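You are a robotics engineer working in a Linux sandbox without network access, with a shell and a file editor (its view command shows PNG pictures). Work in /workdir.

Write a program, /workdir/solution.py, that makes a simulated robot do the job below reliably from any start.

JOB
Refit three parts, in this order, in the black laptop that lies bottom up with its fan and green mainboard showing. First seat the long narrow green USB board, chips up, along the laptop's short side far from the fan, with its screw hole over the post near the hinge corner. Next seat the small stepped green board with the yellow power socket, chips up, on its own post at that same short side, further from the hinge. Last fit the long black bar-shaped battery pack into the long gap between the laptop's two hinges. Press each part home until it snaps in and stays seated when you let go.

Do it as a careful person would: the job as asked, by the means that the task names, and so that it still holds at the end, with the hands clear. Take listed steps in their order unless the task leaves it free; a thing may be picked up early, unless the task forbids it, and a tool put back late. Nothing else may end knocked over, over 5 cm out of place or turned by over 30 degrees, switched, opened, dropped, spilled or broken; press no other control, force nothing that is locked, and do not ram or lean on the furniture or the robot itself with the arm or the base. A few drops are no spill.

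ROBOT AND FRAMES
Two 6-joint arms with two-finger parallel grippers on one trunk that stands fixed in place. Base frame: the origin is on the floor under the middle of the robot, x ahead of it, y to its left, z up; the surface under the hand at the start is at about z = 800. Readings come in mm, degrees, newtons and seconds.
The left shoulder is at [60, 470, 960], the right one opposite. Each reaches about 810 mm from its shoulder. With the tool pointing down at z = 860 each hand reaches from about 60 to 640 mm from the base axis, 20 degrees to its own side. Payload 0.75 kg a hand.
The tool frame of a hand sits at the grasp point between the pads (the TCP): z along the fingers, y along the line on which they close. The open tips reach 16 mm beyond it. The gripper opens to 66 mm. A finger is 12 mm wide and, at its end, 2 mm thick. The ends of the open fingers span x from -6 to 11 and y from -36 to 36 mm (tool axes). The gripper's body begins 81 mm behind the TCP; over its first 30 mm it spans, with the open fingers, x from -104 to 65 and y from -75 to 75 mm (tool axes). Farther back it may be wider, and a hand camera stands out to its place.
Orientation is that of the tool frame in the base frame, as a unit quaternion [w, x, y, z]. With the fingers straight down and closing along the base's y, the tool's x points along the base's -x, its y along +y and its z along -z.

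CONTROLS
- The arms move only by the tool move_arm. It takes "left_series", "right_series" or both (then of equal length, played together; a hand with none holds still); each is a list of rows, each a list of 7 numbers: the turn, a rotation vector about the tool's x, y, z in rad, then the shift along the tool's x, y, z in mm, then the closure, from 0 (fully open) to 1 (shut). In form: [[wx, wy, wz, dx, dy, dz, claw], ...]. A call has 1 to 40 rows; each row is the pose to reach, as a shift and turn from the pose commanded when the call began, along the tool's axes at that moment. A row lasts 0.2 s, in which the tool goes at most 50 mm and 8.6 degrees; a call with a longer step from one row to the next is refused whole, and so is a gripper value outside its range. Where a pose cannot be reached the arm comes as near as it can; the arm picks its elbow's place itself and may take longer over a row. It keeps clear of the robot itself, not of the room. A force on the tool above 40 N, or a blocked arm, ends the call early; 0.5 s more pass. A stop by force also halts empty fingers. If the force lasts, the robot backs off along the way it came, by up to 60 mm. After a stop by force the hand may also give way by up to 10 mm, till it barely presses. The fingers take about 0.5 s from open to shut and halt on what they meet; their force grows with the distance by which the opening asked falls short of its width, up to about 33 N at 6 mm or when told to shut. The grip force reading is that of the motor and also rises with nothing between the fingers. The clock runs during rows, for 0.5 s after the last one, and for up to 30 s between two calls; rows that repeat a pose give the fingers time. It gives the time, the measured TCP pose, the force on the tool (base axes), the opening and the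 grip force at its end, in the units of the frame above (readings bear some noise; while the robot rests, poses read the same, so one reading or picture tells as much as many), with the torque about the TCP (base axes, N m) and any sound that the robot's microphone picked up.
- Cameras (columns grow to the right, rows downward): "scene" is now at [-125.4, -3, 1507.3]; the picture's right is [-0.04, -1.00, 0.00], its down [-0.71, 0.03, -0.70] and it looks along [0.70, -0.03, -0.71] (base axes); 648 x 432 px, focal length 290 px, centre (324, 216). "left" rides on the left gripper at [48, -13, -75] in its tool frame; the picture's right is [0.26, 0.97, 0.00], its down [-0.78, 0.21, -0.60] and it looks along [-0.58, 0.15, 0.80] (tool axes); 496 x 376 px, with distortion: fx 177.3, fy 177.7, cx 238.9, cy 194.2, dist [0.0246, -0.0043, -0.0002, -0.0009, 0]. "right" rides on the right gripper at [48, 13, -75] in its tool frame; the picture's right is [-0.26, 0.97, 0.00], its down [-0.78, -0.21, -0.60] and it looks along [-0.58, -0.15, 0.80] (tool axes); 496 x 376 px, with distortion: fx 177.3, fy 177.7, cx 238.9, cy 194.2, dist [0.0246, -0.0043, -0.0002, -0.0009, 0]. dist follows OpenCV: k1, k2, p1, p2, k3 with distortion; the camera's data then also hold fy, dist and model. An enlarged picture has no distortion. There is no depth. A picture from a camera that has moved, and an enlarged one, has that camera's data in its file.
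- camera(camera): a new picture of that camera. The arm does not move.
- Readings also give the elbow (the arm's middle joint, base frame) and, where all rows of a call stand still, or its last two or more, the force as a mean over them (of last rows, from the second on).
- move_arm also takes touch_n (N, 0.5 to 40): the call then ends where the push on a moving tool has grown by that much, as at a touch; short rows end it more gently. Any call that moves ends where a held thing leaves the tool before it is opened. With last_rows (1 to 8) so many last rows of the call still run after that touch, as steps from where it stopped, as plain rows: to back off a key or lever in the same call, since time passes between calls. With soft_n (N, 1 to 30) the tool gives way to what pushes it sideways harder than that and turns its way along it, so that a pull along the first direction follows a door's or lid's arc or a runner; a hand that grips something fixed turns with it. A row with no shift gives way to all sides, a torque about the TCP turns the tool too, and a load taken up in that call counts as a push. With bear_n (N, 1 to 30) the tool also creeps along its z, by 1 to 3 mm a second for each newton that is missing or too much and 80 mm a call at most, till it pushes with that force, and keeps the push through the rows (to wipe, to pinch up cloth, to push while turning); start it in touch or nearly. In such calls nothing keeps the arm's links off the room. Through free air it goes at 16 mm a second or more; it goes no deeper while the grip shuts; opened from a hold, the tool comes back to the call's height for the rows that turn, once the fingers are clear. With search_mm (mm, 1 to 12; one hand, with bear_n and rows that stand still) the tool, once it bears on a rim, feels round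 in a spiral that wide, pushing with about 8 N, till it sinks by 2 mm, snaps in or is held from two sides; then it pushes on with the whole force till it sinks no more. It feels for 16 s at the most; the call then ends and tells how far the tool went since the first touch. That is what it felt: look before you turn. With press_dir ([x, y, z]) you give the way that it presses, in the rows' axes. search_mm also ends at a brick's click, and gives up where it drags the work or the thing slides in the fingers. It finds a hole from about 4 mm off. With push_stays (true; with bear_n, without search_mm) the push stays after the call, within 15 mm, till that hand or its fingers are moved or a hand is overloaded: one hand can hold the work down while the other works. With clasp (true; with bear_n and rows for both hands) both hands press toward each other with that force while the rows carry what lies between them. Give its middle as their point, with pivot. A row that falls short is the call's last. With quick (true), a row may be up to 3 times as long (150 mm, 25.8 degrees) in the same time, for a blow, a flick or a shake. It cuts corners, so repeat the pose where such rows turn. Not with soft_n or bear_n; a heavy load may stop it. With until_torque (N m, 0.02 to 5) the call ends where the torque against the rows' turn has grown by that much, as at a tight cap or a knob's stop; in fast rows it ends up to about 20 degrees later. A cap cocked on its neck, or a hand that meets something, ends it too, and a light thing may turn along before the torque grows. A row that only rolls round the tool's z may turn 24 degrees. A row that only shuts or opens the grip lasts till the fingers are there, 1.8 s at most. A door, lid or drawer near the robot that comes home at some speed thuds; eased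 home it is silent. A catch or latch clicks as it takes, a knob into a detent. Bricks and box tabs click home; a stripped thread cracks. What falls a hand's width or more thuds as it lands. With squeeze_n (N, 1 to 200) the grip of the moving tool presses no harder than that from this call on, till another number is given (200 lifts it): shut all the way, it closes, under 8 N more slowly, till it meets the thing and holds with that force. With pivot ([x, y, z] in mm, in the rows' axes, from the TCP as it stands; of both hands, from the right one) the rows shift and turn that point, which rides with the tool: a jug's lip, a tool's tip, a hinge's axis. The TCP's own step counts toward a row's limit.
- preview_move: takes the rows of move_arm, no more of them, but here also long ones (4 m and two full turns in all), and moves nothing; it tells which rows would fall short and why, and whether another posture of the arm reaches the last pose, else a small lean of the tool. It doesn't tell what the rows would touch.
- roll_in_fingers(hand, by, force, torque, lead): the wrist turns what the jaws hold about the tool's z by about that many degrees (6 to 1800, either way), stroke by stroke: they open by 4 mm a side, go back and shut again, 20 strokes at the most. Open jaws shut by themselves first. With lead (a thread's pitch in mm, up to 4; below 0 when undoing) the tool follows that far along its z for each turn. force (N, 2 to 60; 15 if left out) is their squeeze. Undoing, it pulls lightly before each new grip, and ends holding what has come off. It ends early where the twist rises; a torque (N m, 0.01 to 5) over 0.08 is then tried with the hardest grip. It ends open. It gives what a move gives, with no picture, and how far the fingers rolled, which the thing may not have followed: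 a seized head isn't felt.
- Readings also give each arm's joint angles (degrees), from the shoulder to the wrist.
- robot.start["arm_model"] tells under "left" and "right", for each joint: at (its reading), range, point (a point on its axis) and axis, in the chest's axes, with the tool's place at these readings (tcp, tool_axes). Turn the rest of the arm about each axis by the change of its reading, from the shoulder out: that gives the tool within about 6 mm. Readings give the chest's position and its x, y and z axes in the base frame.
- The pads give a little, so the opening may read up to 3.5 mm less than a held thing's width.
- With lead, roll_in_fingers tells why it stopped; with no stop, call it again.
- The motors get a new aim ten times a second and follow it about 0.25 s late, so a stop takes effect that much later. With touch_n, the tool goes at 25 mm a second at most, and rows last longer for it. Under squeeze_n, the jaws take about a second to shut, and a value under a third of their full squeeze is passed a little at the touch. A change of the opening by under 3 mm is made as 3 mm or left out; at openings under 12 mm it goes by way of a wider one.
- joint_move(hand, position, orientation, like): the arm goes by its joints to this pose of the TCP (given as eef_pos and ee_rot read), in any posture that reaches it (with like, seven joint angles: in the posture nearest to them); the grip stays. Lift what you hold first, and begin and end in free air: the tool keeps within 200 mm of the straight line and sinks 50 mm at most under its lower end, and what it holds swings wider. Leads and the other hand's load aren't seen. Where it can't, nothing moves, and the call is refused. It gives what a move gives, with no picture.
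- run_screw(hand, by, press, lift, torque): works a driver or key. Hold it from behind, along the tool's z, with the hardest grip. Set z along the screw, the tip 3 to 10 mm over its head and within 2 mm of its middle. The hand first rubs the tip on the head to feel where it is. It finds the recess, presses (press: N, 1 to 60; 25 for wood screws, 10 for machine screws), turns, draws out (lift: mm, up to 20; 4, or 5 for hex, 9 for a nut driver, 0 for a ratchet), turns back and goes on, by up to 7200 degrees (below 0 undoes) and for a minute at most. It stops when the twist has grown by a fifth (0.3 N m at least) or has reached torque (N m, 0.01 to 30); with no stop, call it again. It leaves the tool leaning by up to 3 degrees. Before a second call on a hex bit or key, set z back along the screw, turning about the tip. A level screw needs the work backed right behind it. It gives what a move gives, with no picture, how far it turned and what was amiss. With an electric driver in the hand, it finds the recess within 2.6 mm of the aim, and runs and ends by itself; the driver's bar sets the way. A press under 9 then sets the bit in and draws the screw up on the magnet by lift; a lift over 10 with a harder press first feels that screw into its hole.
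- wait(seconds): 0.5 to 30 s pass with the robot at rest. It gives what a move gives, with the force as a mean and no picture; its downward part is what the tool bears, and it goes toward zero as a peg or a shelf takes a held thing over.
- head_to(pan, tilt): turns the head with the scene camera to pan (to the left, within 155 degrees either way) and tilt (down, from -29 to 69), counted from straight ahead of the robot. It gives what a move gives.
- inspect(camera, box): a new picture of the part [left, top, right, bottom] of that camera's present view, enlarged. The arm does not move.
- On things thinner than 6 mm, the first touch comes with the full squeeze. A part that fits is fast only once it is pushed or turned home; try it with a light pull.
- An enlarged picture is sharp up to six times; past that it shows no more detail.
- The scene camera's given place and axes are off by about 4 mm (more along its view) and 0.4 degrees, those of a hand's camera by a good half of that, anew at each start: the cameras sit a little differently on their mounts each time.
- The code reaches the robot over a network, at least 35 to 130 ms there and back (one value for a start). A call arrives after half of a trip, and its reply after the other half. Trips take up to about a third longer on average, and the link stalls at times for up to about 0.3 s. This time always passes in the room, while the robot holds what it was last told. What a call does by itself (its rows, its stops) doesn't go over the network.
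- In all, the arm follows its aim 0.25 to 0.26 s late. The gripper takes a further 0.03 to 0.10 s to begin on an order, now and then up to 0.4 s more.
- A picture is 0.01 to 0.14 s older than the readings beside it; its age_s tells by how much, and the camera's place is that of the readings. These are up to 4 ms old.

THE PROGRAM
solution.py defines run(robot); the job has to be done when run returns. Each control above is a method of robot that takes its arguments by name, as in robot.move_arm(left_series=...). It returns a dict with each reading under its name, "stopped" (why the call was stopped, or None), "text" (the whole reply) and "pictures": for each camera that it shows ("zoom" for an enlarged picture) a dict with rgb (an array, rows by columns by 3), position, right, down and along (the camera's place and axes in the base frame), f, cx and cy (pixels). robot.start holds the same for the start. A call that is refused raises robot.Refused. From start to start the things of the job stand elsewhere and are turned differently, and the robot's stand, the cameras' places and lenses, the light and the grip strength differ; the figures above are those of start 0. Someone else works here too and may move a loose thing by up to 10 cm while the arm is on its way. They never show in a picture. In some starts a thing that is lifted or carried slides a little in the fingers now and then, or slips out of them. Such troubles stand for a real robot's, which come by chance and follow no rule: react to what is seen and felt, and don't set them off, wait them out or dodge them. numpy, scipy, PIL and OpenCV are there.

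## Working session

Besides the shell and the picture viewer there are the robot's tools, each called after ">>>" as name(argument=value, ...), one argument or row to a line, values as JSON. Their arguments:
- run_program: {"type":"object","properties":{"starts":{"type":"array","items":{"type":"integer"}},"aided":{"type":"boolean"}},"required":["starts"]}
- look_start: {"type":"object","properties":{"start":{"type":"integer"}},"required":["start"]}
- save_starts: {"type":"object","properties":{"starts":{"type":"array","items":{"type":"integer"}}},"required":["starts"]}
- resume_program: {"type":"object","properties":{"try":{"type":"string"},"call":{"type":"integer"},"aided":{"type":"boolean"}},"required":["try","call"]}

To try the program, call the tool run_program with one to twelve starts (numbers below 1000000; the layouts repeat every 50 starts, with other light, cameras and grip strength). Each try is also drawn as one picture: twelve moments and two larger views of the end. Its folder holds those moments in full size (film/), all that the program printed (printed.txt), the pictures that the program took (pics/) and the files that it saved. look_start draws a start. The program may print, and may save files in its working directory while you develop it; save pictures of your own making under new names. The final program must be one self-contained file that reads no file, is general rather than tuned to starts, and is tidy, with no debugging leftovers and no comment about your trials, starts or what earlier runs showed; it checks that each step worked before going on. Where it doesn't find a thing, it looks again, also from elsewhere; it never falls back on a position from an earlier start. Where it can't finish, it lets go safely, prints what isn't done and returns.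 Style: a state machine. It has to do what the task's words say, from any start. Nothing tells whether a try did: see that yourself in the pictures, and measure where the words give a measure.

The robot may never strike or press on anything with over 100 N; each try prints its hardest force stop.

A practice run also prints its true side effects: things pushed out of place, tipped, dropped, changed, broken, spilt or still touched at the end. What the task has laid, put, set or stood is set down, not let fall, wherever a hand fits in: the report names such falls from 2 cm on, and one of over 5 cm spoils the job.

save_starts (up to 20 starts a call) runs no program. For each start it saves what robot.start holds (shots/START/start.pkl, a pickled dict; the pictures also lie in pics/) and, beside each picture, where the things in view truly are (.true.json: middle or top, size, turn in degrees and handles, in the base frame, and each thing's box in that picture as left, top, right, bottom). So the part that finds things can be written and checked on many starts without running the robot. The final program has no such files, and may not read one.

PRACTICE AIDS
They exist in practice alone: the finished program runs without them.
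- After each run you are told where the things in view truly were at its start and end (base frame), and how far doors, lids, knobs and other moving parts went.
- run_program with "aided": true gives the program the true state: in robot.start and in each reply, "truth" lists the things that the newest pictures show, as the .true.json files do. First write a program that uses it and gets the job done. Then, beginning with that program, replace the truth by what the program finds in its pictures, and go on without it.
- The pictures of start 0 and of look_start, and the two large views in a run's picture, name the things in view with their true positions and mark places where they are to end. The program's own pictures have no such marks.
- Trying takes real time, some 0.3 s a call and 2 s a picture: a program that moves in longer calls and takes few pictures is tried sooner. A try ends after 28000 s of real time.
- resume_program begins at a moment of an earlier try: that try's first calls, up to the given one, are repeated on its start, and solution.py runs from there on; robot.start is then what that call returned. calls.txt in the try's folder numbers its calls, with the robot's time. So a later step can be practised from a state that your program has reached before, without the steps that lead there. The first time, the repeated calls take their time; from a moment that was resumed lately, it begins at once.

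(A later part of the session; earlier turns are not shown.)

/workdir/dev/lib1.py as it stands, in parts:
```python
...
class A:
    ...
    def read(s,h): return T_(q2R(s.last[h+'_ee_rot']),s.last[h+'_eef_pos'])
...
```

```bash
cd /workdir && wc -l src/[a-e]_*.py && cat src/e_job.py
```

```text
   68 src/a_head.py
   91 src/b_shapes.py
  195 src/c_vision.py
  243 src/d_arm.py
  583 src/e_job.py
 1180 total


# ---------------------------------------------------------------- the things

class Thing:
    """Something that the cameras can recognise by its drawing."""

    # Shares of its edges: enough to search no further, to know it anywhere, to know it where it is expected.
    SURE, CLEAR, LEAST = 0.78, 0.68, 0.6

    def __init__(self, name, shapes, spacing, lies=()):
        self.name, self.grain = name, 0.7 * spacing
        self.model, self.sketch = Model(shapes, spacing), Model(shapes, 3 * spacing)
        self.lies = ((0, 0, 0), *lies)      # how it may have come to rest: two tilts and the rise of its middle

    def upright(self, place):
        """A place without its tilt."""
        return flat(*apply(place, self.model.centre), heading(place)) @ pose(-self.model.centre)

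    def find(self, picture, guess, spread, **options):
        share, place = self.match(picture, guess, spread, **options)
        if share < self.LEAST:
            raise Trouble(f"the {self.name} is not where it was")
        return place

    def match(self, picture, guess, spread, prior=None, span=10, turn=8):
        """The share of its edges that a picture confirms, and its place; the search widens while that is poor."""
        share, place = refine(picture, self.model, guess, spread, prior)
        chance = np.random.default_rng(0)
        for trial in range(43):
            if share > self.SURE or trial >= 3 and share > self.CLEAR:
                break
            if trial < 3:
                start = self.shifted(picture, guess, self.model.centre, (0, 7, -7)[trial], 0, 0)
                starts = search(picture, self.sketch, start, span, turn, self.grain)
            elif trial % 4 == 3:
                start = self.shifted(picture, guess, self.model.centre, *chance.normal(0, (7, 8, 8)))
                starts = search(picture, self.sketch, start, span, turn, self.grain, keep=1)
            else:
                starts = [self.shifted(picture, place, chance.choice(self.model.points), *chance.normal(0, (7, 6, 6)))]
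            for start in starts:
                fit = refine(picture, self.model, start, LOOSE, reaches=(10, 8, 6, 4, 3, 2, 2))
                if fit[0] > share + 0.03:
                    share, place = fit
        return share, place

    @staticmethod
    def shifted(picture, place, pivot, height, about_x, about_y):
        """A place tilted about a pivot and raised along the line of sight through it."""
        toward = picture.camera[:3, 3] - apply(place, pivot)
        tilted = place @ pose(pivot) @ tilt(about_x, about_y) @ pose(-pivot)
        return pose(toward * height / max(toward[2], 50)) @ tilted


class Part(Thing):
    """A thing to be fitted, and how to handle it."""

    def __init__(self, name, shapes, spacing, *, seat, hulls, toe, yaw, lean, opening, width, spot, play, berths,
                 firm=False, zoom=1.3, lies=()):
        super().__init__(name, shapes, spacing, lies)
        self.seat = seat                                    # its frame in the laptop
        self.hulls = [corners(*hull) for hull in hulls]     # boxes round it, the body first
        self.toe, self.yaw, self.lean = toe, yaw, lean      # where and how the fingers take it
        self.opening, self.width = opening, width           # the grip before and after shutting
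        self.spot = spot                                    # where a fingertip can press it
        self.play = play                                    # how far off its seat it may come down
        self.berths = [flat(x, y, 0) for x, y in berths]    # where beside the laptop it can be laid down
        self.firm = firm                                    # whether it is pushed home through the grip
        self.zoom = zoom                                    # of a picture that shows it with enough of the laptop
        foot = pose((*toe[:2], 0))                          # a board may be let go canted, which lengthens the reach
        self.cants = [foot @ tilt(*cant) @ inv(foot) for cant in (CANTS[:1] if firm else CANTS)]

    def misfit(self, error):
        """How far, sideways and upward, it is from its seat at this error."""
        shifts = apply(error, self.hulls[0]) - self.hulls[0]
        centre = shifts.mean(axis=0)
        return max(np.hypot(*centre[:2]), 0.6 * np.hypot(*shifts[:, :2].T).max()), centre[2]


LOOSE, KNOWN = (8, 8, 8, 5, 5, 5), (3, 3, 2, 1.5, 1.5, 3)
CANTS = ((0, 0), (4, 0), (-4, 0), (8, 0), (-8, 0), (8, -3), (-8, -3), (12, -3), (-12, -3))
LAPTOP = Thing("laptop", LAPTOP_SHAPES, 2)
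LAPTOP_SIZE, LAPTOP_FLOOR, LAPTOP_RIM, LAPTOP_TOP = np.array([118, 170]), 12, 15.5, 18
BESIDE = ((-90, -215), (-40, -215), (10, -215))
PLUG = (26, 13, 8)      # the end of the battery's plug
PARTS = [
    # The boards sit so near the laptop's rim that the fingers have to let go of them before the press.
    Part("USB board", USB_SHAPES, 1, seat=flat(-78.15, -142.35, 12.7), hulls=[(-33, 80, -28, 9, 0, 5)],
         toe=(-9, -19.4, 2.6), yaw=0, lean=35, opening=23, width=13, spot=(28, -10, 1), play=1.2, berths=BESIDE),
    Part("power socket board", JACK_SHAPES, 0.7, seat=flat(40.75, -143.85, 10.3), hulls=[(-40, 5, -25, 5, 0, 6)],
         toe=(-32, -13.7, 2.9), yaw=0, lean=35, opening=30, width=20, spot=(-21, -12.5, 5.3), play=1.1,
         berths=BESIDE, lies=[(35, 0, 6), (-35, 0, 6)]),
    # The battery is lowered a little off the wall of its gap.
    Part("battery pack", BATTERY_SHAPES, 1, seat=flat(-109, -0.3, 7.2),
         hulls=[(-10, 10, -114, 114, 0, 18), (0, 26, 1, 25, 4, 12)],
         toe=(0, -5, 8), yaw=-90, lean=25, opening=36, width=18.5, spot=(0, 0, 18), play=0.8, berths=[(-175, 0)],
         firm=True, zoom=1.05, lies=[(0, -25, 2), (0, -90, 1)]),
]


# ---------------------------------------------------------------- the job

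class Job:
    """The state machine: each state does one step, checks it and returns the next state."""

    PARKS = {"left": (430, 380, 1040), "right": (430, -330, 1040)}
    VIEWS = ((480, -170), (450, 170))
    ATTEMPTS = 10           # setbacks borne for one part
    PINCH = 6               # N; the grip on a board
    TOUCH = 9               # N; an upward force reading beyond the joints' friction
    EASY = 48               # degrees; the elbow's bend from which the arm is not near its stretch
    DETOUR = 10             # degrees of that bend which a change of hands has to gain
    ROOM = 30               # from a part's middle to the laptop, within which the fingers may meet its wall
    CARRY = LAPTOP_TOP + 14

    def __init__(self, robot):
        self.link = Link(robot)
        self.arms = {side: Arm(self.link, side) for side in self.PARKS}
        self.arm = self.arms["right"]
        self.todo = list(PARTS)
        self.surveyed = {}      # rough places of the things
        self.laptop = None      # the laptop, the present part and the table under it by the working hand's camera
        self.place = None
        self.ground = None
        self.grasp_pose = None  # the tool in the part's frame, as planned
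        self.held = None        # the part in the tool's frame, while it is gripped
        self.span = None        # the fingers' opening in that grip
        self.cant = None        # how it is tilted over its seat
        self.berth = None       # where on the table the part can be laid down
        self.clear = False      # whether it was found flat on the table, with room round it
        self.relayed = False    # whether it is on its way to the other hand
        self.pressed = False    # whether it has been pressed since it was laid on its seat
        self.setbacks = 0

    @property
    def part(self):
        return self.todo[0]

    @property
    def seat(self):
        return self.laptop @ self.part.seat

    @property
    def snapped(self):
        return self.link.sounds[-1:] == ["snap"]

    def run(self):
        state = self.prepare
        while state:
            try:
                state = state()
            except Trouble as trouble:
                self.set_back(f"{state.__name__}: {trouble}")
                state = self.recover if self.setbacks < self.ATTEMPTS + 5 else None
        print("Not done: " + ", ".join(part.name for part in self.todo) if self.todo else "All three parts are seated.")

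    def set_back(self, reason):
        print(reason)
        self.setbacks += 1

    # ---- states

    def prepare(self):
        """Take both hands out of the head camera's way and measure their cameras."""
        for arm in self.arms.values():
            for lean in (55, 65, 45):
                self.park(arm, lean)
                if arm.calibrate():
                    break
        return self.survey

    def survey(self):
        """Find the laptop and the parts with the head camera."""
        self.link("head_to", pan=(0, 12, -12)[self.setbacks % 3], tilt=50)
        camera = camera_frame(self.link("camera", camera="scene")["pictures"]["scene"])

        def look(point, zoom):
            return self.link.enlarge("scene", camera, point, zoom)

        for thing in (LAPTOP, *self.todo):
            stops = [(500, 30, 2)] if thing is LAPTOP else [(*stop, 5) for stop in self.last_seen(thing)]
            stops += [(*view, 3) for view in self.VIEWS]
            if not any(self.spot(thing, look, *stop) for stop in stops):
                if thing is LAPTOP:
                    raise Trouble("the laptop is not in sight")
                if thing is self.part:
                    return self.seek
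            self.laptop = self.surveyed[LAPTOP]
        return self.plan

    def seek(self):
        """Look for the part from close by, with the hands' cameras."""
        for x, y in (*self.last_seen(self.part), self.seat[:2, 3], *self.VIEWS):
            views = [(arm, flat(x, y, TABLE + 90, arm.bearing((x, y)) + turn) @ hand((-50, 0, 0), 0, 35))
                     for arm in self.arms.values() for turn in (-30, 30)]
            arm, view = max(views, key=lambda option: option[0].bend(option[1]))
            if not arm.bend(view):
                continue
            self.change_to(arm)
            arm.swing(view)
            arm.grip(66)
            if self.spot(self.part, lambda point, zoom: arm.look(point, zoom / 3), x, y, 4.5):
                return self.plan
        raise Trouble(f"the {self.part.name} is not in sight")

    def plan(self):
        """Choose the arm and its lean; where no arm reaches both the part and its seat, choose a place between."""
        if self.part not in self.surveyed:
            return self.recover
        self.laptop, self.place = self.surveyed[LAPTOP], self.surveyed[self.part]
        if self.part.firm and self.place[2, 2] < 0.5:
            return self.roll_back
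        start = self.part.upright(self.place)
        merit, arm, self.grasp_pose = self.choose_grasp(start, self.seat, self.part.cants)
        self.relayed, self.pressed = False, False
        for berth in self.laptop @ self.part.berths:
            if merit < self.EASY - self.DETOUR:
                first = self.choose_grasp(start, berth, self.part.cants[:1])
                second = self.choose_grasp(berth, self.seat, self.part.cants)
                detour = min(first[0], second[0]) - self.DETOUR
                if detour > merit:
                    merit, (_, arm, self.grasp_pose), self.berth, self.relayed = detour, first, berth, True
        if arm is None:
            raise Trouble(f"the {self.part.name} is out of reach")
        self.change_to(arm)
        return self.approach

    def approach(self):
        """Bring the hand over the part and find it with the hand's camera."""
        arm, part = self.arm, self.part
        grasp = part.upright(self.place) @ self.grasp_pose
        arm.swing(arm.above(grasp, 110))
        arm.move(arm.above(grasp, 55))
        arm.grip(part.opening + 20)
        centre = apply(self.place, part.model.centre)
        self.place = part.find(arm.look(centre, 1.8), self.place, LOOSE, span=45, turn=15)
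        self.clear = self.gap(centre) > self.ROOM and self.place[2, 2] > np.cos(np.radians(11))
        return self.grasp if self.clear else self.inspect

    def grasp(self):
        """Lower the open fingers round the part and shut them."""
        arm, part = self.arm, self.part
        arm.grip(part.opening)
        self.steer(self.sight_grasp, clear=8, tolerance=1.6, heights=(-0.9, 0.9))
        arm.grip(0, squeeze_n=200 if part.firm else self.PINCH)
        if abs(arm.opening - part.width) > 2.6:
            raise Trouble(f"the fingers missed the {part.name}")
        self.sight_grasp()
        self.held, self.span = inv(arm.pose) @ self.place, arm.opening
        if self.snapped:
            return self.release
        ground = self.place if self.clear else self.laptop
        self.ground = ground @ flat(*(inv(ground) @ arm.pose)[:2, 3], 0, -heading(ground))
        if self.clear and not self.relayed:
            self.berth = self.place
        elif self.berth is None:
            self.berth = self.laptop @ part.berths[0]
        return self.lay_down if self.relayed else self.carry

    def carry(self):
        """Bring the part over its seat."""
        over = up(self.CARRY) @ self.level(self.seat)
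        self.transport(over @ self.choose_cant(over) @ inv(self.held))
        return self.land

    def land(self):
        """Lower the part on to its seat and, if it bears that, push it home through the grip."""
        part, self.cant, self.pressed = self.part, None, False
        for tries_left in (2, 1, 0):
            self.steer(self.sight_seat, clear=6, tolerance=part.play, heights=(-5, 2))
            if not part.firm or self.push() or not tries_left:
                break
            self.arm.move(self.arm.above(self.arm.pose, 8), step=4)
        return self.release

    def release(self):
        """Let go and rise. The grip on a seated part is slackened first, since a jolt can spring it out."""
        arm = self.arm
        self.place, self.held = arm.pose @ self.held, None
        if self.snapped:
            arm.grip(arm.opening - 1)
        arm.grip(self.part.opening)
        arm.move(arm.above(arm.pose, 25), step=6)
        return self.inspect

    def inspect(self):
        """With the hand off the part, decide whether it is done, needs a press or has to be laid anew."""
        self.arm.grip(self.part.opening + 10)
        self.surveyed[self.part], self.clear = self.place, False
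        across, height = self.sight_lying()
        if self.snapped:
            if across > 3 or height > 3:
                raise Trouble(f"the {self.part.name} was heard to snap in but is not seen in its seat")
            return self.next_part
        square = abs(heading(inv(self.seat) @ self.place)) < 4 + self.setbacks
        if across < 2.5 and height < 4 and square and not self.pressed:
            return self.press
        self.set_back(f"the {self.part.name} lies loose, {across:.0f} mm from its seat")
        if self.setbacks >= self.ATTEMPTS:
            return self.finish
        end = self.berth if self.relayed else self.seat
        _, arm, self.grasp_pose = self.choose_grasp(self.place, end, self.part.cants, hovering=True)
        return self.grasp if arm else self.recover

    def press(self):
        """Press the part home with the shut fingertips."""
        arm, tip, self.pressed = self.arm, self.choose_tip(), True
        arm.settle(up(15) @ self.place @ tip)
        self.sight_lying()
        arm.grip(0)
        arm.settle(up(6) @ self.place @ tip)
        for height in (3, 0, -2):
            if arm.force[2] < self.TOUCH and not self.snapped:
                arm.nudge(up(height) @ self.place @ tip)
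        self.push()
        arm.move(arm.above(arm.pose, 25), step=6)
        return self.inspect

    def next_part(self):
        self.todo.pop(0)
        self.link.sounds.clear()
        self.setbacks, self.berth = 0, None
        self.arm.move(self.arm.above(self.arm.pose, 60))
        return self.plan if self.todo else self.finish

    def lay_down(self):
        """Set the held part down on the table."""
        self.set_down(self.level(self.berth) @ self.grasp_pose)
        return self.recover

    def topple(self):
        """Stand a board that has rolled on to its socket in the fingers on the table, and tip it back chips up."""
        arm, part, pivot = self.arm, self.part, pose(self.part.toe)
        self.held, self.span = self.held @ pivot @ tilt(90, 0) @ inv(pivot), arm.opening
        tools = [up(10) @ self.level(berth) @ hand(part.toe, part.yaw, 30, roll)
                 for roll in (-30, -22) for berth in (self.berth, *self.laptop @ part.berths)]
        self.set_down(max(tools, key=lambda tool: min(self.ease(arm, tool, joints=arm.joints), self.EASY)))
        arm.grip(24)
        arm.move(pose(15 * self.berth[:3, 1] + (0, 0, 6)) @ arm.pose, step=4)
        return self.recover

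    def roll_back(self):
        """Roll a battery that lies on its side upright again, by sweeping the shut fingers against its plug."""
        part = self.part

        def tool(ahead, height):
            plug = flat(*apply(self.place, PLUG), heading(self.place @ tilt(0, 90)))
            return plug @ hand((ahead, 0, height), part.yaw, part.lean)

        arm = max(self.arms.values(), key=lambda arm: arm.bend(tool(-70, 50), tool(30, -8)))
        self.change_to(arm)
        self.set_back(f"the {part.name} lies on its side")
        arm.swing(tool(-70, 50))
        self.sight_laptop(self.wide_view())
        self.place = self.laptop @ inv(self.surveyed[LAPTOP]) @ self.place
        arm.grip(0)
        arm.settle(tool(-22, -8))
        arm.move(tool(25, -8), step=4)
        return self.recover

    def recover(self):
        """Get the hand free and look at everything anew."""
        arm = self.arm
        if self.held is not None:
            arm.grip(0)
            if arm.opening > 2 and self.setbacks < self.ATTEMPTS + 2:
                if self.snapped:
                    return self.release
                return self.lay_down if arm.opening > self.span - 3 else self.topple
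            self.surveyed[self.part], self.held = arm.pose @ self.held, None
        self.withdraw(arm)
        return self.survey if self.todo and self.setbacks < self.ATTEMPTS else self.finish

    def finish(self):
        """Take the hands clear."""
        for arm in self.arms.values():
            self.withdraw(arm)

    # ---- moves that the states share

    def park(self, arm, lean=55):
        arm.swing(flat(*self.PARKS[arm.side], 180) @ tilt(180, -lean))

    def withdraw(self, arm):
        """Take a hand from wherever it is to its parking place."""
        if arm.pose[2, 3] < TABLE + 60:
            if arm.closure == 1:
                arm.grip(arm.opening + 7)
            arm.move(arm.above(arm.pose, 30), step=8)
        if arm.pose[2, 3] < TABLE + 120:
            arm.move(arm.above(arm.pose, 60))
        self.park(arm)

    def change_to(self, arm):
        if arm is not self.arm:
            self.withdraw(self.arm)
            self.arm = arm

    def transport(self, goal):
        """Lift the held part just clear of the laptop and bring the tool over a goal."""
        arm = self.arm
        arm.move(arm.above(arm.pose, max(self.CARRY - self.clearance(arm.pose), 0)), step=8)
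        self.check_grip()
        arm.move(up(self.CARRY - self.clearance(goal)) @ goal, step=20)
        self.check_grip()

    def set_down(self, tool):
        """Lower the held part, under a tool pose, until it touches the table."""
        arm, goal = self.arm, up(-self.clearance(tool)) @ tool
        self.transport(goal)
        arm.settle(up(10) @ goal)
        for height in range(6, -16, -2):
            if arm.force[2] < self.TOUCH:
                arm.nudge(up(height) @ goal)
        self.surveyed[self.part], self.held = arm.pose @ self.held, None

    def steer(self, sight, clear, tolerance, heights):
        """Come down on the goal that sight measures; below the height clear, only while in line with it."""
        arm = self.arm
        for count in range(30):
            goal, across, height = sight()
            slack = 1 + count / 20
            touching = height < clear and arm.force[2] > self.TOUCH
            down = heights[0] * slack < height < heights[1] * slack + (1 if touching else 0)
            if self.snapped or down and across < tolerance * slack:
                return
            if height > clear + 14:
                arm.settle(up(clear + 8) @ goal)
            elif height > clear + 3 or across > 3 * tolerance or touching:
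                arm.settle(up(clear) @ goal)
            elif across > tolerance * slack:
                arm.nudge(up(max(height, 3.5)) @ goal)
            else:
                arm.nudge(up(max(height - 3, 0)) @ goal)
        raise Trouble("the hand does not come down where it should")

    def push(self):
        """Press down ever harder until the part snaps in, then ease off to a light touch; tells whether it did."""
        arm, down = self.arm, -self.laptop[:3, 2]
        start = arm.joints
        for newtons in range(4, 29, 3):
            if self.snapped or np.linalg.norm(arm.force) > 33:
                break
            arm.lean_on(start, newtons * down)
        arm.lean_on(arm.joints, down)
        return self.snapped

    # ---- choices and checks

    def gap(self, points):
        """How far points lie outside the laptop's outline."""
        return (np.abs(apply(inv(self.laptop), points)[..., :2]) - LAPTOP_SIZE).max(axis=-1)

    def crowding(self, tool):
        """How far the open fingers, at a tool pose beside the laptop, would reach into its wall or the table."""
        finger = np.linspace(*np.split(FINGER_HULLS[0], 2), 50).reshape(-1, 3) + (0, self.part.opening / 2, 0)
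        points = apply(tool, np.vstack([finger, finger * (1, -1, 1)]))
        heights = apply(inv(self.laptop), points)[:, 2]
        return -min(self.gap(points[heights < LAPTOP_RIM]).min(initial=0), 3 * heights.min())

    def level(self, place):
        """The frame on the table under a place, level as the working hand sees it."""
        return flat(*(place - self.ground)[:2, 3], 0) @ self.ground @ flat(0, 0, 0, heading(place))

    def clearance(self, tool):
        """How high the held part's lowest corner is over the table at a tool pose."""
        return apply(inv(self.level(tool)) @ tool @ self.held, self.part.hulls[0])[:, 2].min()

    def ease(self, arm, *tools, joints=None):
        """The elbow's least bend through some tool poses; 0 where out of reach or the gripper's body would touch."""
        for tool in tools:
            heel = apply(tool, HEEL)
            if apply(inv(self.laptop), heel)[2] < 4 + LAPTOP_TOP * (self.gap(heel) < 8):
                return 0.0
        return arm.bend(*tools, joints=joints)

    def choose_grasp(self, start, end, cants, hovering=False):
        """The merit, arm and grasp that best take the part from one place to another; hovering: with the hand there."""
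        part, options = self.part, []
        arms, joints = ([self.arm], self.arm.joints) if hovering else (self.arms.values(), None)
        beside = hovering and 0 < self.gap(apply(start, part.model.centre)) < self.ROOM
        rolls = (0, 6, -6, 12, -12) if self.setbacks else (0,)
        sidesteps = (0, 0.5, -0.5, 1, -1) if beside else (0,)
        for arm, lean, roll, side in product(arms, (15, 25, 30, 35, 38, 41), rolls, sidesteps):
            grasp = hand(part.toe, part.yaw + 14 * side, lean, roll) @ pose((0, 3.2 * np.sign(side), 0))
            cost = 2 * abs(roll) + abs(lean - part.lean) / 20 + abs(side) + 20 * beside * self.crowding(start @ grasp)
            for cant in cants if self.ease(arm, start @ grasp, joints=joints) else ():
                ease = self.ease(arm, start @ grasp, up(2) @ end @ cant @ grasp, joints=joints)
                if ease:
                    options.append((min(ease, self.EASY) - cost - angle(cant) + ease / 1000, arm, grasp))
                if ease > self.EASY:
                    break
        return max(options, key=lambda option: option[0], default=(-99, None, None))

    def choose_cant(self, seat):
        """The least tilt of the held part over its seat that the arm's reach asks for."""
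        part, arm = self.part, self.arm
        eases = [self.ease(arm, up(2) @ seat @ cant @ inv(self.held), joints=arm.joints) for cant in part.cants]
        if not any(eases):
            raise Trouble(f"the {part.name} cannot be brought to its seat as it is held")
        return part.cants[np.argmax(np.minimum(eases, self.EASY) - [angle(cant) for cant in part.cants])]

    def choose_tip(self):
        """The tool's pose, in the part's frame, in which the arm best presses it."""
        part, arm, options = self.part, self.arm, []
        spot = apply(inv(self.laptop) @ self.place, part.spot)
        for turn, lean, roll in product(range(-50, 51, 10), (part.lean, 40, 44, 47), (0, 10, -10)):
            tool = self.laptop @ hand(spot, part.yaw + turn, lean, roll)
            ease = self.ease(arm, tool, joints=arm.joints)
            options.append((min(ease, self.EASY + 10 * (not roll)) - abs(turn) / 10 - lean / 3 - abs(roll) / 3, tool))
        return inv(self.place) @ max(options, key=lambda option: option[0])[1]

    def check_grip(self):
        if self.arm.opening < self.span - 3:
            raise Trouble(f"the {self.part.name} has slipped in the fingers")

    # ---- looks

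    def last_seen(self, thing):
        return [apply(self.surveyed[thing], thing.model.centre)[:2]] if thing in self.surveyed else []

    def spot(self, thing, look, x, y, zoom):
        """Search the view round x, y for a thing and note its place; tells whether it is there."""
        whole, middle = thing is LAPTOP, thing.model.centre
        view = look((x, y, TABLE), zoom)
        for option in search(view, thing.sketch, flat(x, y, TABLE), 850 / zoom, 180, 3 if whole else 1.5):
            picture = look(apply(option, middle), 4 if whole else 6)
            for *tilts, rise in thing.lies:
                rested = tilt(*tilts) @ pose(-middle)
                share, place = thing.match(picture, option @ pose(middle) @ rested, LOOSE, span=6)
                if share > thing.CLEAR:
                    eye, centre = picture.camera[:3, 3], apply(place, middle)
                    height = TABLE + middle[2] + rise + (0 if whole else LAPTOP_FLOOR * (self.gap(centre) < 0))
                    centre = eye + (centre - eye) * (height - eye[2]) / (centre - eye)[2]
                    usual = flat(*centre, heading(place @ inv(rested))) @ rested
                    askew = angle(inv(usual) @ place) > 15
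                    self.surveyed[thing] = pose(centre, place[:3, :3]) @ pose(-middle) if askew else usual
                    return True
        return False

    def sight_grasp(self):
        """Look at the part; gives the tool's goal and how far, sideways and upward, the fingers are from it."""
        arm, part = self.arm, self.part
        self.place = part.find(arm.look(apply(self.place, part.model.centre), 1.6), self.place, KNOWN, turn=15)
        miss = apply(inv(self.place) @ arm.pose, TOE) - apply(self.grasp_pose, TOE)
        return self.place @ self.grasp_pose, np.hypot(*miss[:2]), miss[2]

    def wide_view(self):
        """A picture of the part with enough of the laptop."""
        middle = apply(self.place, self.part.model.centre)
        inward = self.laptop[:3, 3] - middle
        return self.arm.look(middle + 18 * inward / np.linalg.norm(inward), self.part.zoom)

    def sight_laptop(self, picture):
        for hull in self.part.hulls:
            picture.hide(apply(self.place, hull))
        self.laptop = LAPTOP.find(picture, self.laptop, LOOSE, span=45)

    def sight_seat(self):
        """Look at the held part; gives the tool's goal and how far, sideways and upward, the part is from its seat."""
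        self.check_grip()
        part, self.place = self.part, self.arm.pose @ self.held
        picture = self.wide_view()
        self.place = part.find(picture, self.place, KNOWN)
        self.held = inv(self.arm.pose) @ self.place
        self.sight_laptop(picture)
        if self.cant is None:
            self.cant = self.choose_cant(self.seat)
        tips = apply(part.seat @ self.cant @ inv(self.held), [TOE + (0, side * part.width / 2, 0) for side in (1, -1)])
        rise = max(LAPTOP_RIM - tips[:, 2].min(), -apply(self.cant, part.hulls[0])[:, 2].min())
        goal = self.seat @ up(rise) @ self.cant
        return goal @ inv(self.held), *part.misfit(inv(goal) @ self.place)

    def sight_lying(self):
        """Look at the part where it lies; gives how far, sideways and upward, it is from its seat."""
        self.sight_laptop(self.wide_view())
        picture = self.arm.look(apply(self.place, self.part.model.centre), 1.8)
        self.place = self.part.find(picture, self.place, KNOWN, prior=self.seat)
        return self.part.misfit(inv(self.seat) @ self.place)


def run(robot):
    Job(robot).run()
```

```bash
cd /workdir && cat lg; ls runs | tail -5; ls runs/065* | head -30; ./lg 065 263 "plan right" "plan right lean 38" | cut -c1-220 | head -90
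```

```text
#!/bin/bash
# lg run start from to
sed 's/  */ /g; s/\[ /[/g; s/ \]/]/g; s/\. / /g; s/\.\]/]/g; s/power socket board/jack/; s/battery pack/bat/; s/USB board/usb/' runs/$1_start$2/log.txt | cut -c1-150 | awk -v a="$3" -v b="$4" 'a==""||$0~a{p=1} p&&b!=""&&$0~b{exit} p'
065_start261
065_start263
065_start264
065_start268
065_start273
runs/065_start250:
calls.txt
film
film.png
fits.pkl
log.txt
pics
printed.txt
solution.py
v004.jpg
v006.jpg
v008.jpg
v010.jpg
v011.jpg
v012.jpg
v014.jpg
v015.jpg
v016.jpg
v017.jpg
v018.jpg
v019.jpg
v020.jpg
v021.jpg
v022.jpg
v023.jpg
v024.jpg
v025.jpg
v026.jpg
v027.jpg
v028.jpg
plan right lean 35 False [84, 71]
== approach 8.8 usb
grasp_pose [-0 -35 -0] bend 81
== grasp 29.1 usb
16 g 0.88 [1.1 -2.1 54.2] [-1 -1.4 1.8] F [1.24 2.53 4.96] 23.0
17 g 0.87 [2.8 -0 16.2] [0.3 0.9 0.4] F [2.99 5.97 -1.39] 23.0
18 g 0.87 [0.4 0.1 8.2] [0.3 -0 -0.2] F [0.28 0.19 3.84] 23.0
19 g 0.87 [-0.2 -1.1 3.7] [-0 -0.2 -0.3] F [-3.02 -3.96 4.97] 23.0
20 g 0.86 [0.1 -1.8 0.2] [-0.3 -0.1 -0.2] F [-3.99 -4.58 5.6] 23.0
21 g 0.88 [0.4 -0.1 -0.2] [0.4 -0.2 -0.1] F [-0.51 -0.69 3.92] 13.7
== carry 42.1 usb
cant [0 0] bend 71 now [53 27 110 -59 32 -81]
 !! 44.5 move_arm ['stopped in row 7 (right hand): the held thing left the tool; the commanded pose is now the measured one'] None stopped in row 7 (r
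>>> carry: the right arm was stopped: stopped in row 7 (right hand): the held thing left the tool; the commanded pose is now the measured one
== recover 44.5 usb
== survey 58.0 usb
spot laptop 23 [506.45 158.24 800 0 0 -0.26] 0.96
spot usb 25 [430.86 -133.67 800 0 0 0.33] 0.92
spot jack 27 [590.25 -126.1 800 0 0 0.06] 0.90
spot bat 29 [321.72 153.52 800 0 0 -0.2] 0.90
== plan 59.3 usb
plan right lean 35 False [83, 71]
== approach 59.3 usb
grasp_pose [-0 -35 -0] bend 81
== grasp 74.2 usb
31 g 0.87 [-2.1 -3.6 52.3] [-0.8 -1.6 1.8] F [-1.09 -0.38 4.06] 24.0
32 g 0.87 [2 -0.2 14.5] [-0.1 0.1 -0.1] F [2.02 2.16 5.56] 24.0
33 g 0.87 [0.5 -0.1 7.9] [0.1 0.3 -0] F [1.41 1.4 5.77] 24.0
34 g 0.88 [0.5 -0.4 4.3] [-0.1 0.2 0.2] F [-2.58 -3.69 5.72] 24.0
35 g 0.88 [0.9 0.8 2.9] [0.2 0.4 -0] F [-1.47 -1.22 5.4] 24.0
36 g 0.87 [0.2 1.1 0.7] [0.3 0.2 0.2] F [-2.26 -1 5.08] 24.0
37 g 0.88 [-0.3 -0.1 -0.4] [0.4 -0.1 -0.4] F [-1.19 -0.66 4.68] 13.9
== carry 87.2 usb
cant [0 0] bend 71 now [53 27 110 -59 32 -81]
 !! 92.0 move_arm ['stopped in row 8 (right hand): the held thing left the tool; the commanded pose is now the measured one'] None stopped in row 8 (r
>>> carry: the right arm was stopped: stopped in row 8 (right hand): the held thing left the tool; the commanded pose is now the measured one
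== recover 92.0 usb
== survey 105.4 usb
spot laptop 39 [508.72 158.19 800 0 0 -0.26] 0.96
spot usb 41 [428.61 -64.42 800 0 0 -4.94] 0.89
spot jack 43 [592.7 -126.59 800 0 0 0.09] 0.89
spot bat 45 [323.45 153.51 800 0 0 -0.13] 0.92
== plan 106.8 usb
plan right lean 35 False [92, 71]
== approach 106.8 usb
 search usb 46 0.38>0.87 4 off [-0.6 2.3 0.64 -0.32 -1.55 2.1] 0.1s
grasp_pose [-0 -35 -0] bend 93
== grasp 120.8 usb
47 g 0.86 [2.7 -4.3 52.4] [-0.9 -1.5 1.5] F [-0.96 -1.91 3.72] 21.8
48 g 0.85 [1 -0.8 16.4] [-0.6 0.4 -0.1] F [1.65 0.96 -1.61] 21.8
49 g 0.87 [0.6 0.1 8.3] [0 0.3 0] F [0.47 2.48 5.09] 21.8
50 g 0.87 [-0.2 -0.7 5.2] [-0.2 0.1 0] F [-5.29 -8.73 4.26] 21.8
51 g 0.86 [-0.5 -1 2] [-0.4 -0 -0] F [-5.04 -8.15 4.96] 21.8
52 g 0.87 [0.3 0.6 0.7] [0.1 0.1 -0.1] F [-4.15 -5.62 5.23] 21.8
53 g 0.87 [0.5 -0.1 0.1] [0.6 -0 -0.3] F [-3.45 -6.76 4.14] 13.9
== carry 134.9 usb
cant [0 0] bend 71 now [60 36 92 -49 44 -84]
== land 138.9 usb
 search laptop 54 0.27>0.91 4 off [-6.34 5.17 1.69 -0.44 -1.45 1.98] 0.1s
cant [0 0] bend 73 now [63 44 71 -40 55 -96]
54 s 0.87 0.91*4 [1.2 -4.6 17.4] [-0.1 0.4 -2.2] toe [-8.6 -19.4 2.7] F [-7.82 -17.28 1.3] 13.9
55 s 0.86 0.95 [0.7 -0.5 6.8] [0.2 -0.1 0] toe [-8.6 -19.5 2.8] F [1.3 2.72 5.29] 13.9
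56 s 0.86 0.95 [0.5 -1 3.2] [-0.2 0 0.3] toe [-8.6 -19.4 2.7] F [-5.83 -11.51 3.96] 13.9
57 s 0.86 0.95 [0.5 0.5 1.2] [0.2 -0.7 0.8] toe [-8.5 -19.5 2.6] F [-4.07 -7.34 4.53] 13.9
== release 143.3 usb
== inspect 147.4 usb
59 s 0.85 0.95 [0 -0.1 -0.4] [-0.4 -0.1 0.6] toe [-7.1 -17.1 29.9] F [0.56 1.19 -7.64] 32.9
== press 149.4 usb
tip -1 lean 35 bend 61
61 s 0.85 0.95 [-0 -0 -0.2] [-0.6 -0 0.6] toe [27.9 -9.7 16.6] F [-11.36 -19.77 1.75] 32.9
 !! 168.1 move_arm ['heard: snap'] snap None
 push 4 F [8.51 17.06 8.44] [456.9 9.6 814.7]
 push 1 F [7.05 16.33 7.4] [456.8 9.5 814.8]
== inspect 171.5 usb
63 s 0.84 0.95 [-0 0 -0.4] [-0.5 -0 0.6] toe [28.3 -8.5 28.9] F [5.84 9.73 -6.67] 33.1
== next_part 173.5 usb
== plan 175.4 jack
```

```bash
cd /workdir && cat src/a_head.py src/d_arm.py
```

```text
"""Refits the USB board, the power socket board and the battery pack in the opened laptop.

The head camera finds the things. The hand cameras then measure part and laptop in one picture, by fitting drawings of
their edges, so that the arms' own errors drop out. A part counts as done when it was heard to snap in and is seen in
its seat with the hand off it. Lengths are in mm; a frame is a 4 x 4 matrix.
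"""
import re
from itertools import product

import cv2
import numpy as np
from scipy.spatial.transform import Rotation

TABLE = 800.0
inv = np.linalg.inv


class Trouble(Exception):
    """A step did not do what it should."""


# ---------------------------------------------------------------- frames

def rot(vector):
    return Rotation.from_rotvec(vector).as_matrix()


def rotvec(frame):
    return Rotation.from_matrix(frame[:3, :3]).as_rotvec()


def pose(position=(0, 0, 0), turn=np.eye(3)):
    frame = np.eye(4)
    frame[:3, :3], frame[:3, 3] = turn, position
    return frame


def flat(x, y, z, yaw=0.0):
    return pose((x, y, z), rot((0, 0, np.radians(yaw))))


def up(height):
    return pose((0, 0, height))


def tilt(about_x, about_y):
    return pose(turn=rot(np.radians((about_x, 0, 0))) @ rot(np.radians((0, about_y, 0))))


def apply(frame, points):
    return np.asarray(points, float) @ frame[:3, :3].T + frame[:3, 3]


def heading(frame):
    return np.degrees(np.arctan2(frame[1, 0], frame[0, 0]))


def angle(frame):
    return np.degrees(np.linalg.norm(rotvec(frame)))


def blend(start, end, share):
    turn = start[:3, :3] @ rot(share * rotvec(inv(start) @ end))
    return pose(start[:3, 3] + share * (end[:3, 3] - start[:3, 3]), turn)


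def corners(x0, x1, y0, y1, z0, z1):
    return np.array([(x, y, z) for x in (x0, x1) for y in (y0, y1) for z in (z0, z1)], float)


# ---------------------------------------------------------------- the robot

class Link:
    """The robot's controls, with a record of the snaps and pops that its microphone has heard."""

    def __init__(self, robot):
        self.robot, self.start, self.sounds = robot, robot.start, []

    def __call__(self, control, **arguments):
        try:
            reply = getattr(self.robot, control)(**arguments)
        except self.robot.Refused as refusal:
            raise Trouble(f"{control} was refused: {refusal}")
        self.sounds += re.findall("snap|pop", str(reply.get("heard")))
        return reply

    def enlarge(self, name, camera, point, zoom):
        """An enlarged picture round a point, from the named camera that now has the given frame."""
        lens = self.start["pictures"][name]
        size = np.array(lens["rgb"].shape[1::-1])
        x, y, z = apply(inv(camera), point)
        half = size / zoom / 2
        middle = np.clip(np.array([x, y]) / max(z, 1) * lens["f"] + (lens["cx"], lens["cy"]), half, size - half)
        box = [int(edge) for edge in (*(middle - half), *(middle + half))]
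        return Picture(self("inspect", camera=name, box=box)["pictures"]["zoom"])


TOE = np.array([-2.5, 0, 16])       # the fingertips' low corner, in tool axes
HEEL = np.array([-104, 0, -81])     # that of the gripper's body
FINGER_HULLS = (
    np.vstack([corners(-3.3, 8.3, -0.7, 2.6, 16.5, 16.5), corners(-21, 19, 3, 25, -35, -35)]),
    corners(-21, 22, 2, 29, -62, -31), corners(-30, 10, 2, 33, -85, -50))


def hand(toe, yaw, lean, roll=0):
    """A tool pose that leans, fingers first, toward yaw, with the camera in front and the tips' low corner at toe."""
    return flat(*toe, yaw) @ tilt(roll, -lean) @ tilt(180, 0) @ pose(-TOE)


class Arm:
    """One arm: its kinematics, moves that lead the joints by their friction, and the hand's camera."""

    JOINTS = [0, 1, 3, 4, 5, 6]
    FRICTION = np.radians([0.12, 1.25, 0.4, 0.15, 0.2, 0.1])
    TREMOR = np.radians([0.08, 0.2, 0.25, 0.25, 0.2, 0.25])
    STIFFNESS = 1000 * np.array([100, 230, 230, 70, 80, 20])
    WEIGHTS = np.array([1, 1, 1, 200, 200, 200.0])
    MARGIN = np.radians(2)
    BLOCKED = 14        # N; an upward force reading against which the hand goes no lower

    def __init__(self, link, side):
        self.link, self.side = link, side
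        model, chest = link.start["arm_model"][side], np.array(link.start["chest position"])
        self.zero, self.limits = np.radians(model["at"])[self.JOINTS], np.radians(model["range"])[self.JOINTS]
        self.pivots = np.array(model["point"])[self.JOINTS] + chest
        self.axes = np.array(model["axis"])[self.JOINTS]
        self.axes /= np.linalg.norm(self.axes, axis=1)[:, None]
        self.home = pose(model["tcp"] + chest, Rotation.from_matrix(np.transpose(model["tool_axes"])).as_matrix())
        self.note(link.start)
        self.aim, self.closure = self.joints.copy(), 0.0
        self.band = np.c_[np.zeros(6), self.FRICTION]
        self.doubt = np.array([np.diag([0.02, 0.25 * friction]) ** 2 for friction in self.FRICTION])
        self.eye = inv(self.pose) @ camera_frame(link.start["pictures"][side])

    def forward(self, joints):
        """The tool's pose and its Jacobian."""
        frame, pivots, axes = np.eye(4), [], []
        for pivot, axis, turn in zip(self.pivots, self.axes, rot(self.axes * (joints - self.zero)[:, None])):
            pivots.append(apply(frame, pivot))
            axes.append(frame[:3, :3] @ axis)
            frame = frame @ pose(pivot - turn @ pivot, turn)
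        frame = frame @ self.home
        return frame, np.vstack([np.cross(axes, frame[:3, 3] - np.array(pivots)).T, np.transpose(axes)])

    def solve(self, target, joints, rounds=40):
        """Joint angles for a tool pose near the given ones, or None."""
        for _ in range(rounds):
            frame, jacobian = self.forward(joints)
            miss = np.r_[target[:3, 3] - frame[:3, 3], rotvec(target @ inv(frame))] * self.WEIGHTS
            if np.abs(miss).max() < 0.01:
                return joints
            jacobian *= self.WEIGHTS[:, None]
            step = np.linalg.solve(jacobian.T @ jacobian + np.eye(6) * (1 + 0.05 * miss @ miss), jacobian.T @ miss)
            joints = np.clip(joints + step, *self.limits.T)
        return None

    def bearing(self, point):
        """The direction from the shoulder to a point, in degrees."""
        x, y = point - self.pivots[1, :2]
        return np.degrees(np.arctan2(y, x))

    def posture(self, target):
        """Elbow-up joint angles for a tool pose, or None."""
        waist = np.radians(self.bearing(target[:2, 3])) * self.axes[0, 2]
        for roll in (0, -2.2, 2.2):
            joints = self.solve(target, np.array([waist, 0.6, 1.3, 0, 1.1, roll]), 80)
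            if joints is not None and joints[4] > 0:
                return joints
        return None

    def bend(self, *targets, joints=None):
        """The elbow's least bend in degrees through some tool poses; less if the wrist is cramped, 0 out of reach."""
        least = np.pi
        for target in targets:
            joints = self.posture(target) if joints is None else self.solve(target, joints, 80)
            if joints is None or np.abs(self.limits - joints[:, None]).min() < self.MARGIN:
                return 0.0
            least = min(least, joints[2], 2.5 * joints[4], 4 * np.abs(self.limits[5] - joints[5]).min())
        return np.degrees(max(least, 0))

    def above(self, target, height):
        """A tool pose that much higher, and nearer to the shoulder as far as the reach asks for it."""
        turn, least = np.radians(self.bearing(target[:2, 3])), min(self.bend(target) - 2, 45)
        for back in (0, 0.15, 0.3, 0.6):
            higher = pose(height * np.array([-back * np.cos(turn), -back * np.sin(turn), 1])) @ target
            if self.bend(higher) > max(least, 0):
                break
        return higher

    def note(self, reply):
        self.opening = reply[self.side + "_grip_width"]
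        self.force = np.array(reply.get(self.side + "_mean force", reply[self.side + "_wrist_force"]))
        joints = np.radians(reply[self.side + "_joint angles"])[self.JOINTS]
        frame, jacobian = self.forward(joints)
        self.joints = joints + np.linalg.pinv(jacobian[:3]) @ (reply[self.side + "_eef_pos"] - frame[:3, 3])
        self.pose = self.forward(self.joints)[0]

    def send(self, aims, rest=2, **options):
        """Command a series of joint angles."""
        poses = [self.forward(self.aim)[0]]
        for aim in aims:
            last, target = poses[-1], self.forward(aim)[0]
            step = inv(last) @ target
            count = int(max(np.linalg.norm(step[:3, 3]) / 45, angle(step) / 8)) + 1
            poses += [blend(last, target, (k + 1) / count) for k in range(count)]
        poses += poses[-1:] * rest
        for first in range(0, len(poses) - 1, 40):
            steps = [inv(poses[first]) @ target for target in poses[first + 1:first + 41]]
            rows = [[*rotvec(step).tolist(), *step[:3, 3].tolist(), float(self.closure)] for step in steps]
            reply = self.link("move_arm", **{self.side + "_series": rows}, **options)
            self.note(reply)
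            if reply["stopped"]:
                self.aim = self.joints.copy()
                self.doubt[:, 0, 0] += (0.5 * self.FRICTION) ** 2
                raise Trouble(f"the {self.side} arm was stopped: {reply['stopped']}")
        self.aim = aims[-1]

    def follow(self, path):
        """Lead the joints along a series of angles, each by its friction band."""
        if self.force[2] > self.BLOCKED and self.forward(path[-1])[0][2, 3] < self.pose[2, 3] - 2 < TABLE + 60:
            raise Trouble("the hand has come down on something")
        before, turned, way, aims = self.joints, self.joints, np.zeros(6), []
        for joints in path:
            moving = np.abs(joints - turned) > self.TREMOR / 4
            way, turned = np.where(moving, np.sign(joints - turned), way), np.where(moving, joints, turned)
            aims.append(joints + self.band[:, 0] + way * self.band[:, 1])
        self.send(aims)
        self.learn(self.joints - before, way)

    def learn(self, travel, way):
        """Update each joint's band (middle, half width) from how far it trails its command."""
        self.doubt[:, 0, 0] += (0.05 * np.abs(travel).max()) ** 2 + (self.TREMOR / 3) ** 2
        for k, (band, doubt) in enumerate(zip(self.band, self.doubt)):
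            row = np.array([1, way[k]])
            surprise = self.aim[k] - self.joints[k] - row @ band
            if way[k] and (abs(travel[k]) > 0.001 or surprise * way[k] > 0):
                gain = doubt @ row / (row @ doubt @ row + self.TREMOR[k] ** 2)
                band += gain * surprise
                doubt -= np.outer(gain, row @ doubt)
        self.band[:, 1] = np.clip(self.band[:, 1], 0.4 * self.FRICTION, 2 * self.FRICTION)

    def move(self, target, step=25.0):
        """Go straight to a tool pose."""
        change = inv(self.pose) @ target
        count = int(max(np.linalg.norm(change[:3, 3]) / step, angle(change) / min(7, step))) + 1
        path = [self.joints]
        for k in range(count):
            path.append(self.solve(blend(self.pose, target, (k + 1) / count), path[-1]))
            if path[-1] is None:
                raise Trouble("the way is out of reach")
        self.follow(path[1:])

    def swing(self, target):
        """Go through free air to a far or much turned tool pose."""
        goal = self.posture(target)
        if goal is None:
            raise Trouble("the place is out of reach")
        count = int(np.max(np.abs(goal - self.joints) / np.radians([4, 4, 4, 7, 7, 7]))) + 1
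        self.follow(np.linspace(self.joints, goal, count + 1)[1:])

    def nudge(self, target):
        """A small step toward a tool pose that leaves alone the joints that would gain little."""
        weights = np.array([1, 1, 0.6, 50, 50, 50])
        jacobian = self.forward(self.joints)[1] * weights[:, None]
        miss = np.r_[target[:3, 3] - self.pose[:3, 3], rotvec(target @ inv(self.pose))] * weights
        options = []
        for choice in range(64):
            used = jacobian * [choice >> k & 1 for k in range(6)]
            step = np.linalg.solve(used.T @ used + 100 * np.eye(6), used.T @ miss)
            options.append((np.sum((miss - used @ step) ** 2) + 0.25 * np.sum((used * self.TREMOR) ** 2), step))
        self.follow([self.joints + min(options, key=lambda option: option[0])[1]])

    def settle(self, target):
        """Go to a tool pose and correct until the readings agree with it."""
        for _ in range(6):
            miss = target[:3, 3] - self.pose[:3, 3]
            if np.hypot(*miss[:2]) < 0.7 and abs(miss[2]) < 2 and angle(inv(self.pose) @ target) < 0.8:
                break
            if np.linalg.norm(miss) > 5:
                self.move(target, step=10)
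            else:
                self.nudge(target)

    def lean_on(self, joints, force):
        """Make the joints' springs, at these angles, give a force at the tool over and above their friction."""
        wind = self.forward(joints)[1][:3].T @ force / self.STIFFNESS
        way = np.tanh(10 * wind / np.abs(wind).max())
        self.send([joints + self.band[:, 0] + way * self.band[:, 1] + wind], rest=3)

    def grip(self, opening, **options):
        self.closure = max(1 - opening / 66, 0)
        self.send([self.aim], rest=5, **options)

    def look(self, point, zoom):
        """An enlarged picture round a point, with the fingers masked."""
        picture = self.link.enlarge(self.side, self.pose @ self.eye, point, zoom)
        picture.camera = self.pose @ self.eye
        for hull in FINGER_HULLS:
            for side in (1, -1):
                picture.hide(apply(self.pose, (hull + (0, self.opening / 2, 0)) * (1, side, 1)))
        return picture

    def calibrate(self):
        """Measure where the camera sits relative to the open fingertips; tells whether they were clearly seen."""
        picture = self.link.enlarge(self.side, self.eye, (2.5, 0, 14), 2.2)
        picture.camera = self.eye
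        share, tips = refine(picture, Fingers(self.opening), np.eye(4), (3, 3, 3, 0.1, 0.1, 0.1),
                             reaches=(24, 18, 12, 8, 5, 3, 2))
        if share > 0.7:
            self.eye = inv(tips) @ self.eye
        return share > 0.7
```

```bash
cd /workdir && for r in 052 053 054 055 056 057 058 059 060 061 062 063 064 065; do for d in runs/${r}_start*; do [ -f $d/printed.txt ] && grep -H "left the tool\|slipped" $d/printed.txt | cut -c1-130; done; done 2>/dev/null
```

```text
runs/059_start21/printed.txt:carry: the left arm was stopped: stopped in row 7 (left hand): the held thing left the tool; the comm
runs/061_start111/printed.txt:carry: the right arm was stopped: stopped in row 7 (right hand): the held thing left the tool; the c
runs/062_start217/printed.txt:carry: the left arm was stopped: stopped in row 8 (left hand): the held thing left the tool; the com
runs/062_start229/printed.txt:carry: the left arm was stopped: stopped in row 6 (left hand): the held thing left the tool; the com
runs/064_start111/printed.txt:carry: the right arm was stopped: stopped in row 7 (right hand): the held thing left the tool; the c
runs/065_start252/printed.txt:carry: the left arm was stopped: stopped in row 6 (left hand): the held thing left the tool; the com
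runs/065_start253/printed.txt:carry: the right arm was stopped: stopped in row 7 (right hand): the held thing left the tool; the c
runs/065_start263/printed.txt:carry: the right arm was stopped: stopped in row 7 (right hand): the held thing left the tool; the c
runs/065_start263/printed.txt:carry: the right arm was stopped: stopped in row 8 (right hand): the held thing left the tool; the c
runs/065_start268/printed.txt:carry: the left arm was stopped: stopped in row 5 (left hand): the held thing left the tool; the com
runs/065_start268/printed.txt:carry: the left arm was stopped: stopped in row 6 (left hand): the held thing left the tool; the com
```

```bash
cd /workdir && cat mk && ./mk && awk 'length>120{print FILENAME": "FNR}' solution.py; wc -l solution.py; python3 -c "import ast;ast.parse(open('solution.py').read())"; grep -n "open(\|pickle\|truth\|imwrite\|print(" solution.py; cp solution.py old/solution_066.py; rm -rf old/src9; cp -r src old/src9
```

```text
#!/bin/bash
cd /workdir; cat src/{a_head,b_shapes,c_vision,d_arm,e_job}.py "$@" > solution.py; cp solution.py /tmp/sol_check.py; (cd /tmp; python3 -c "import sol_check")
1180 solution.py
752:        print("Not done: " + ", ".join(part.name for part in self.todo) if self.todo else "All three parts are seated.")
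755:        print(reason)
```

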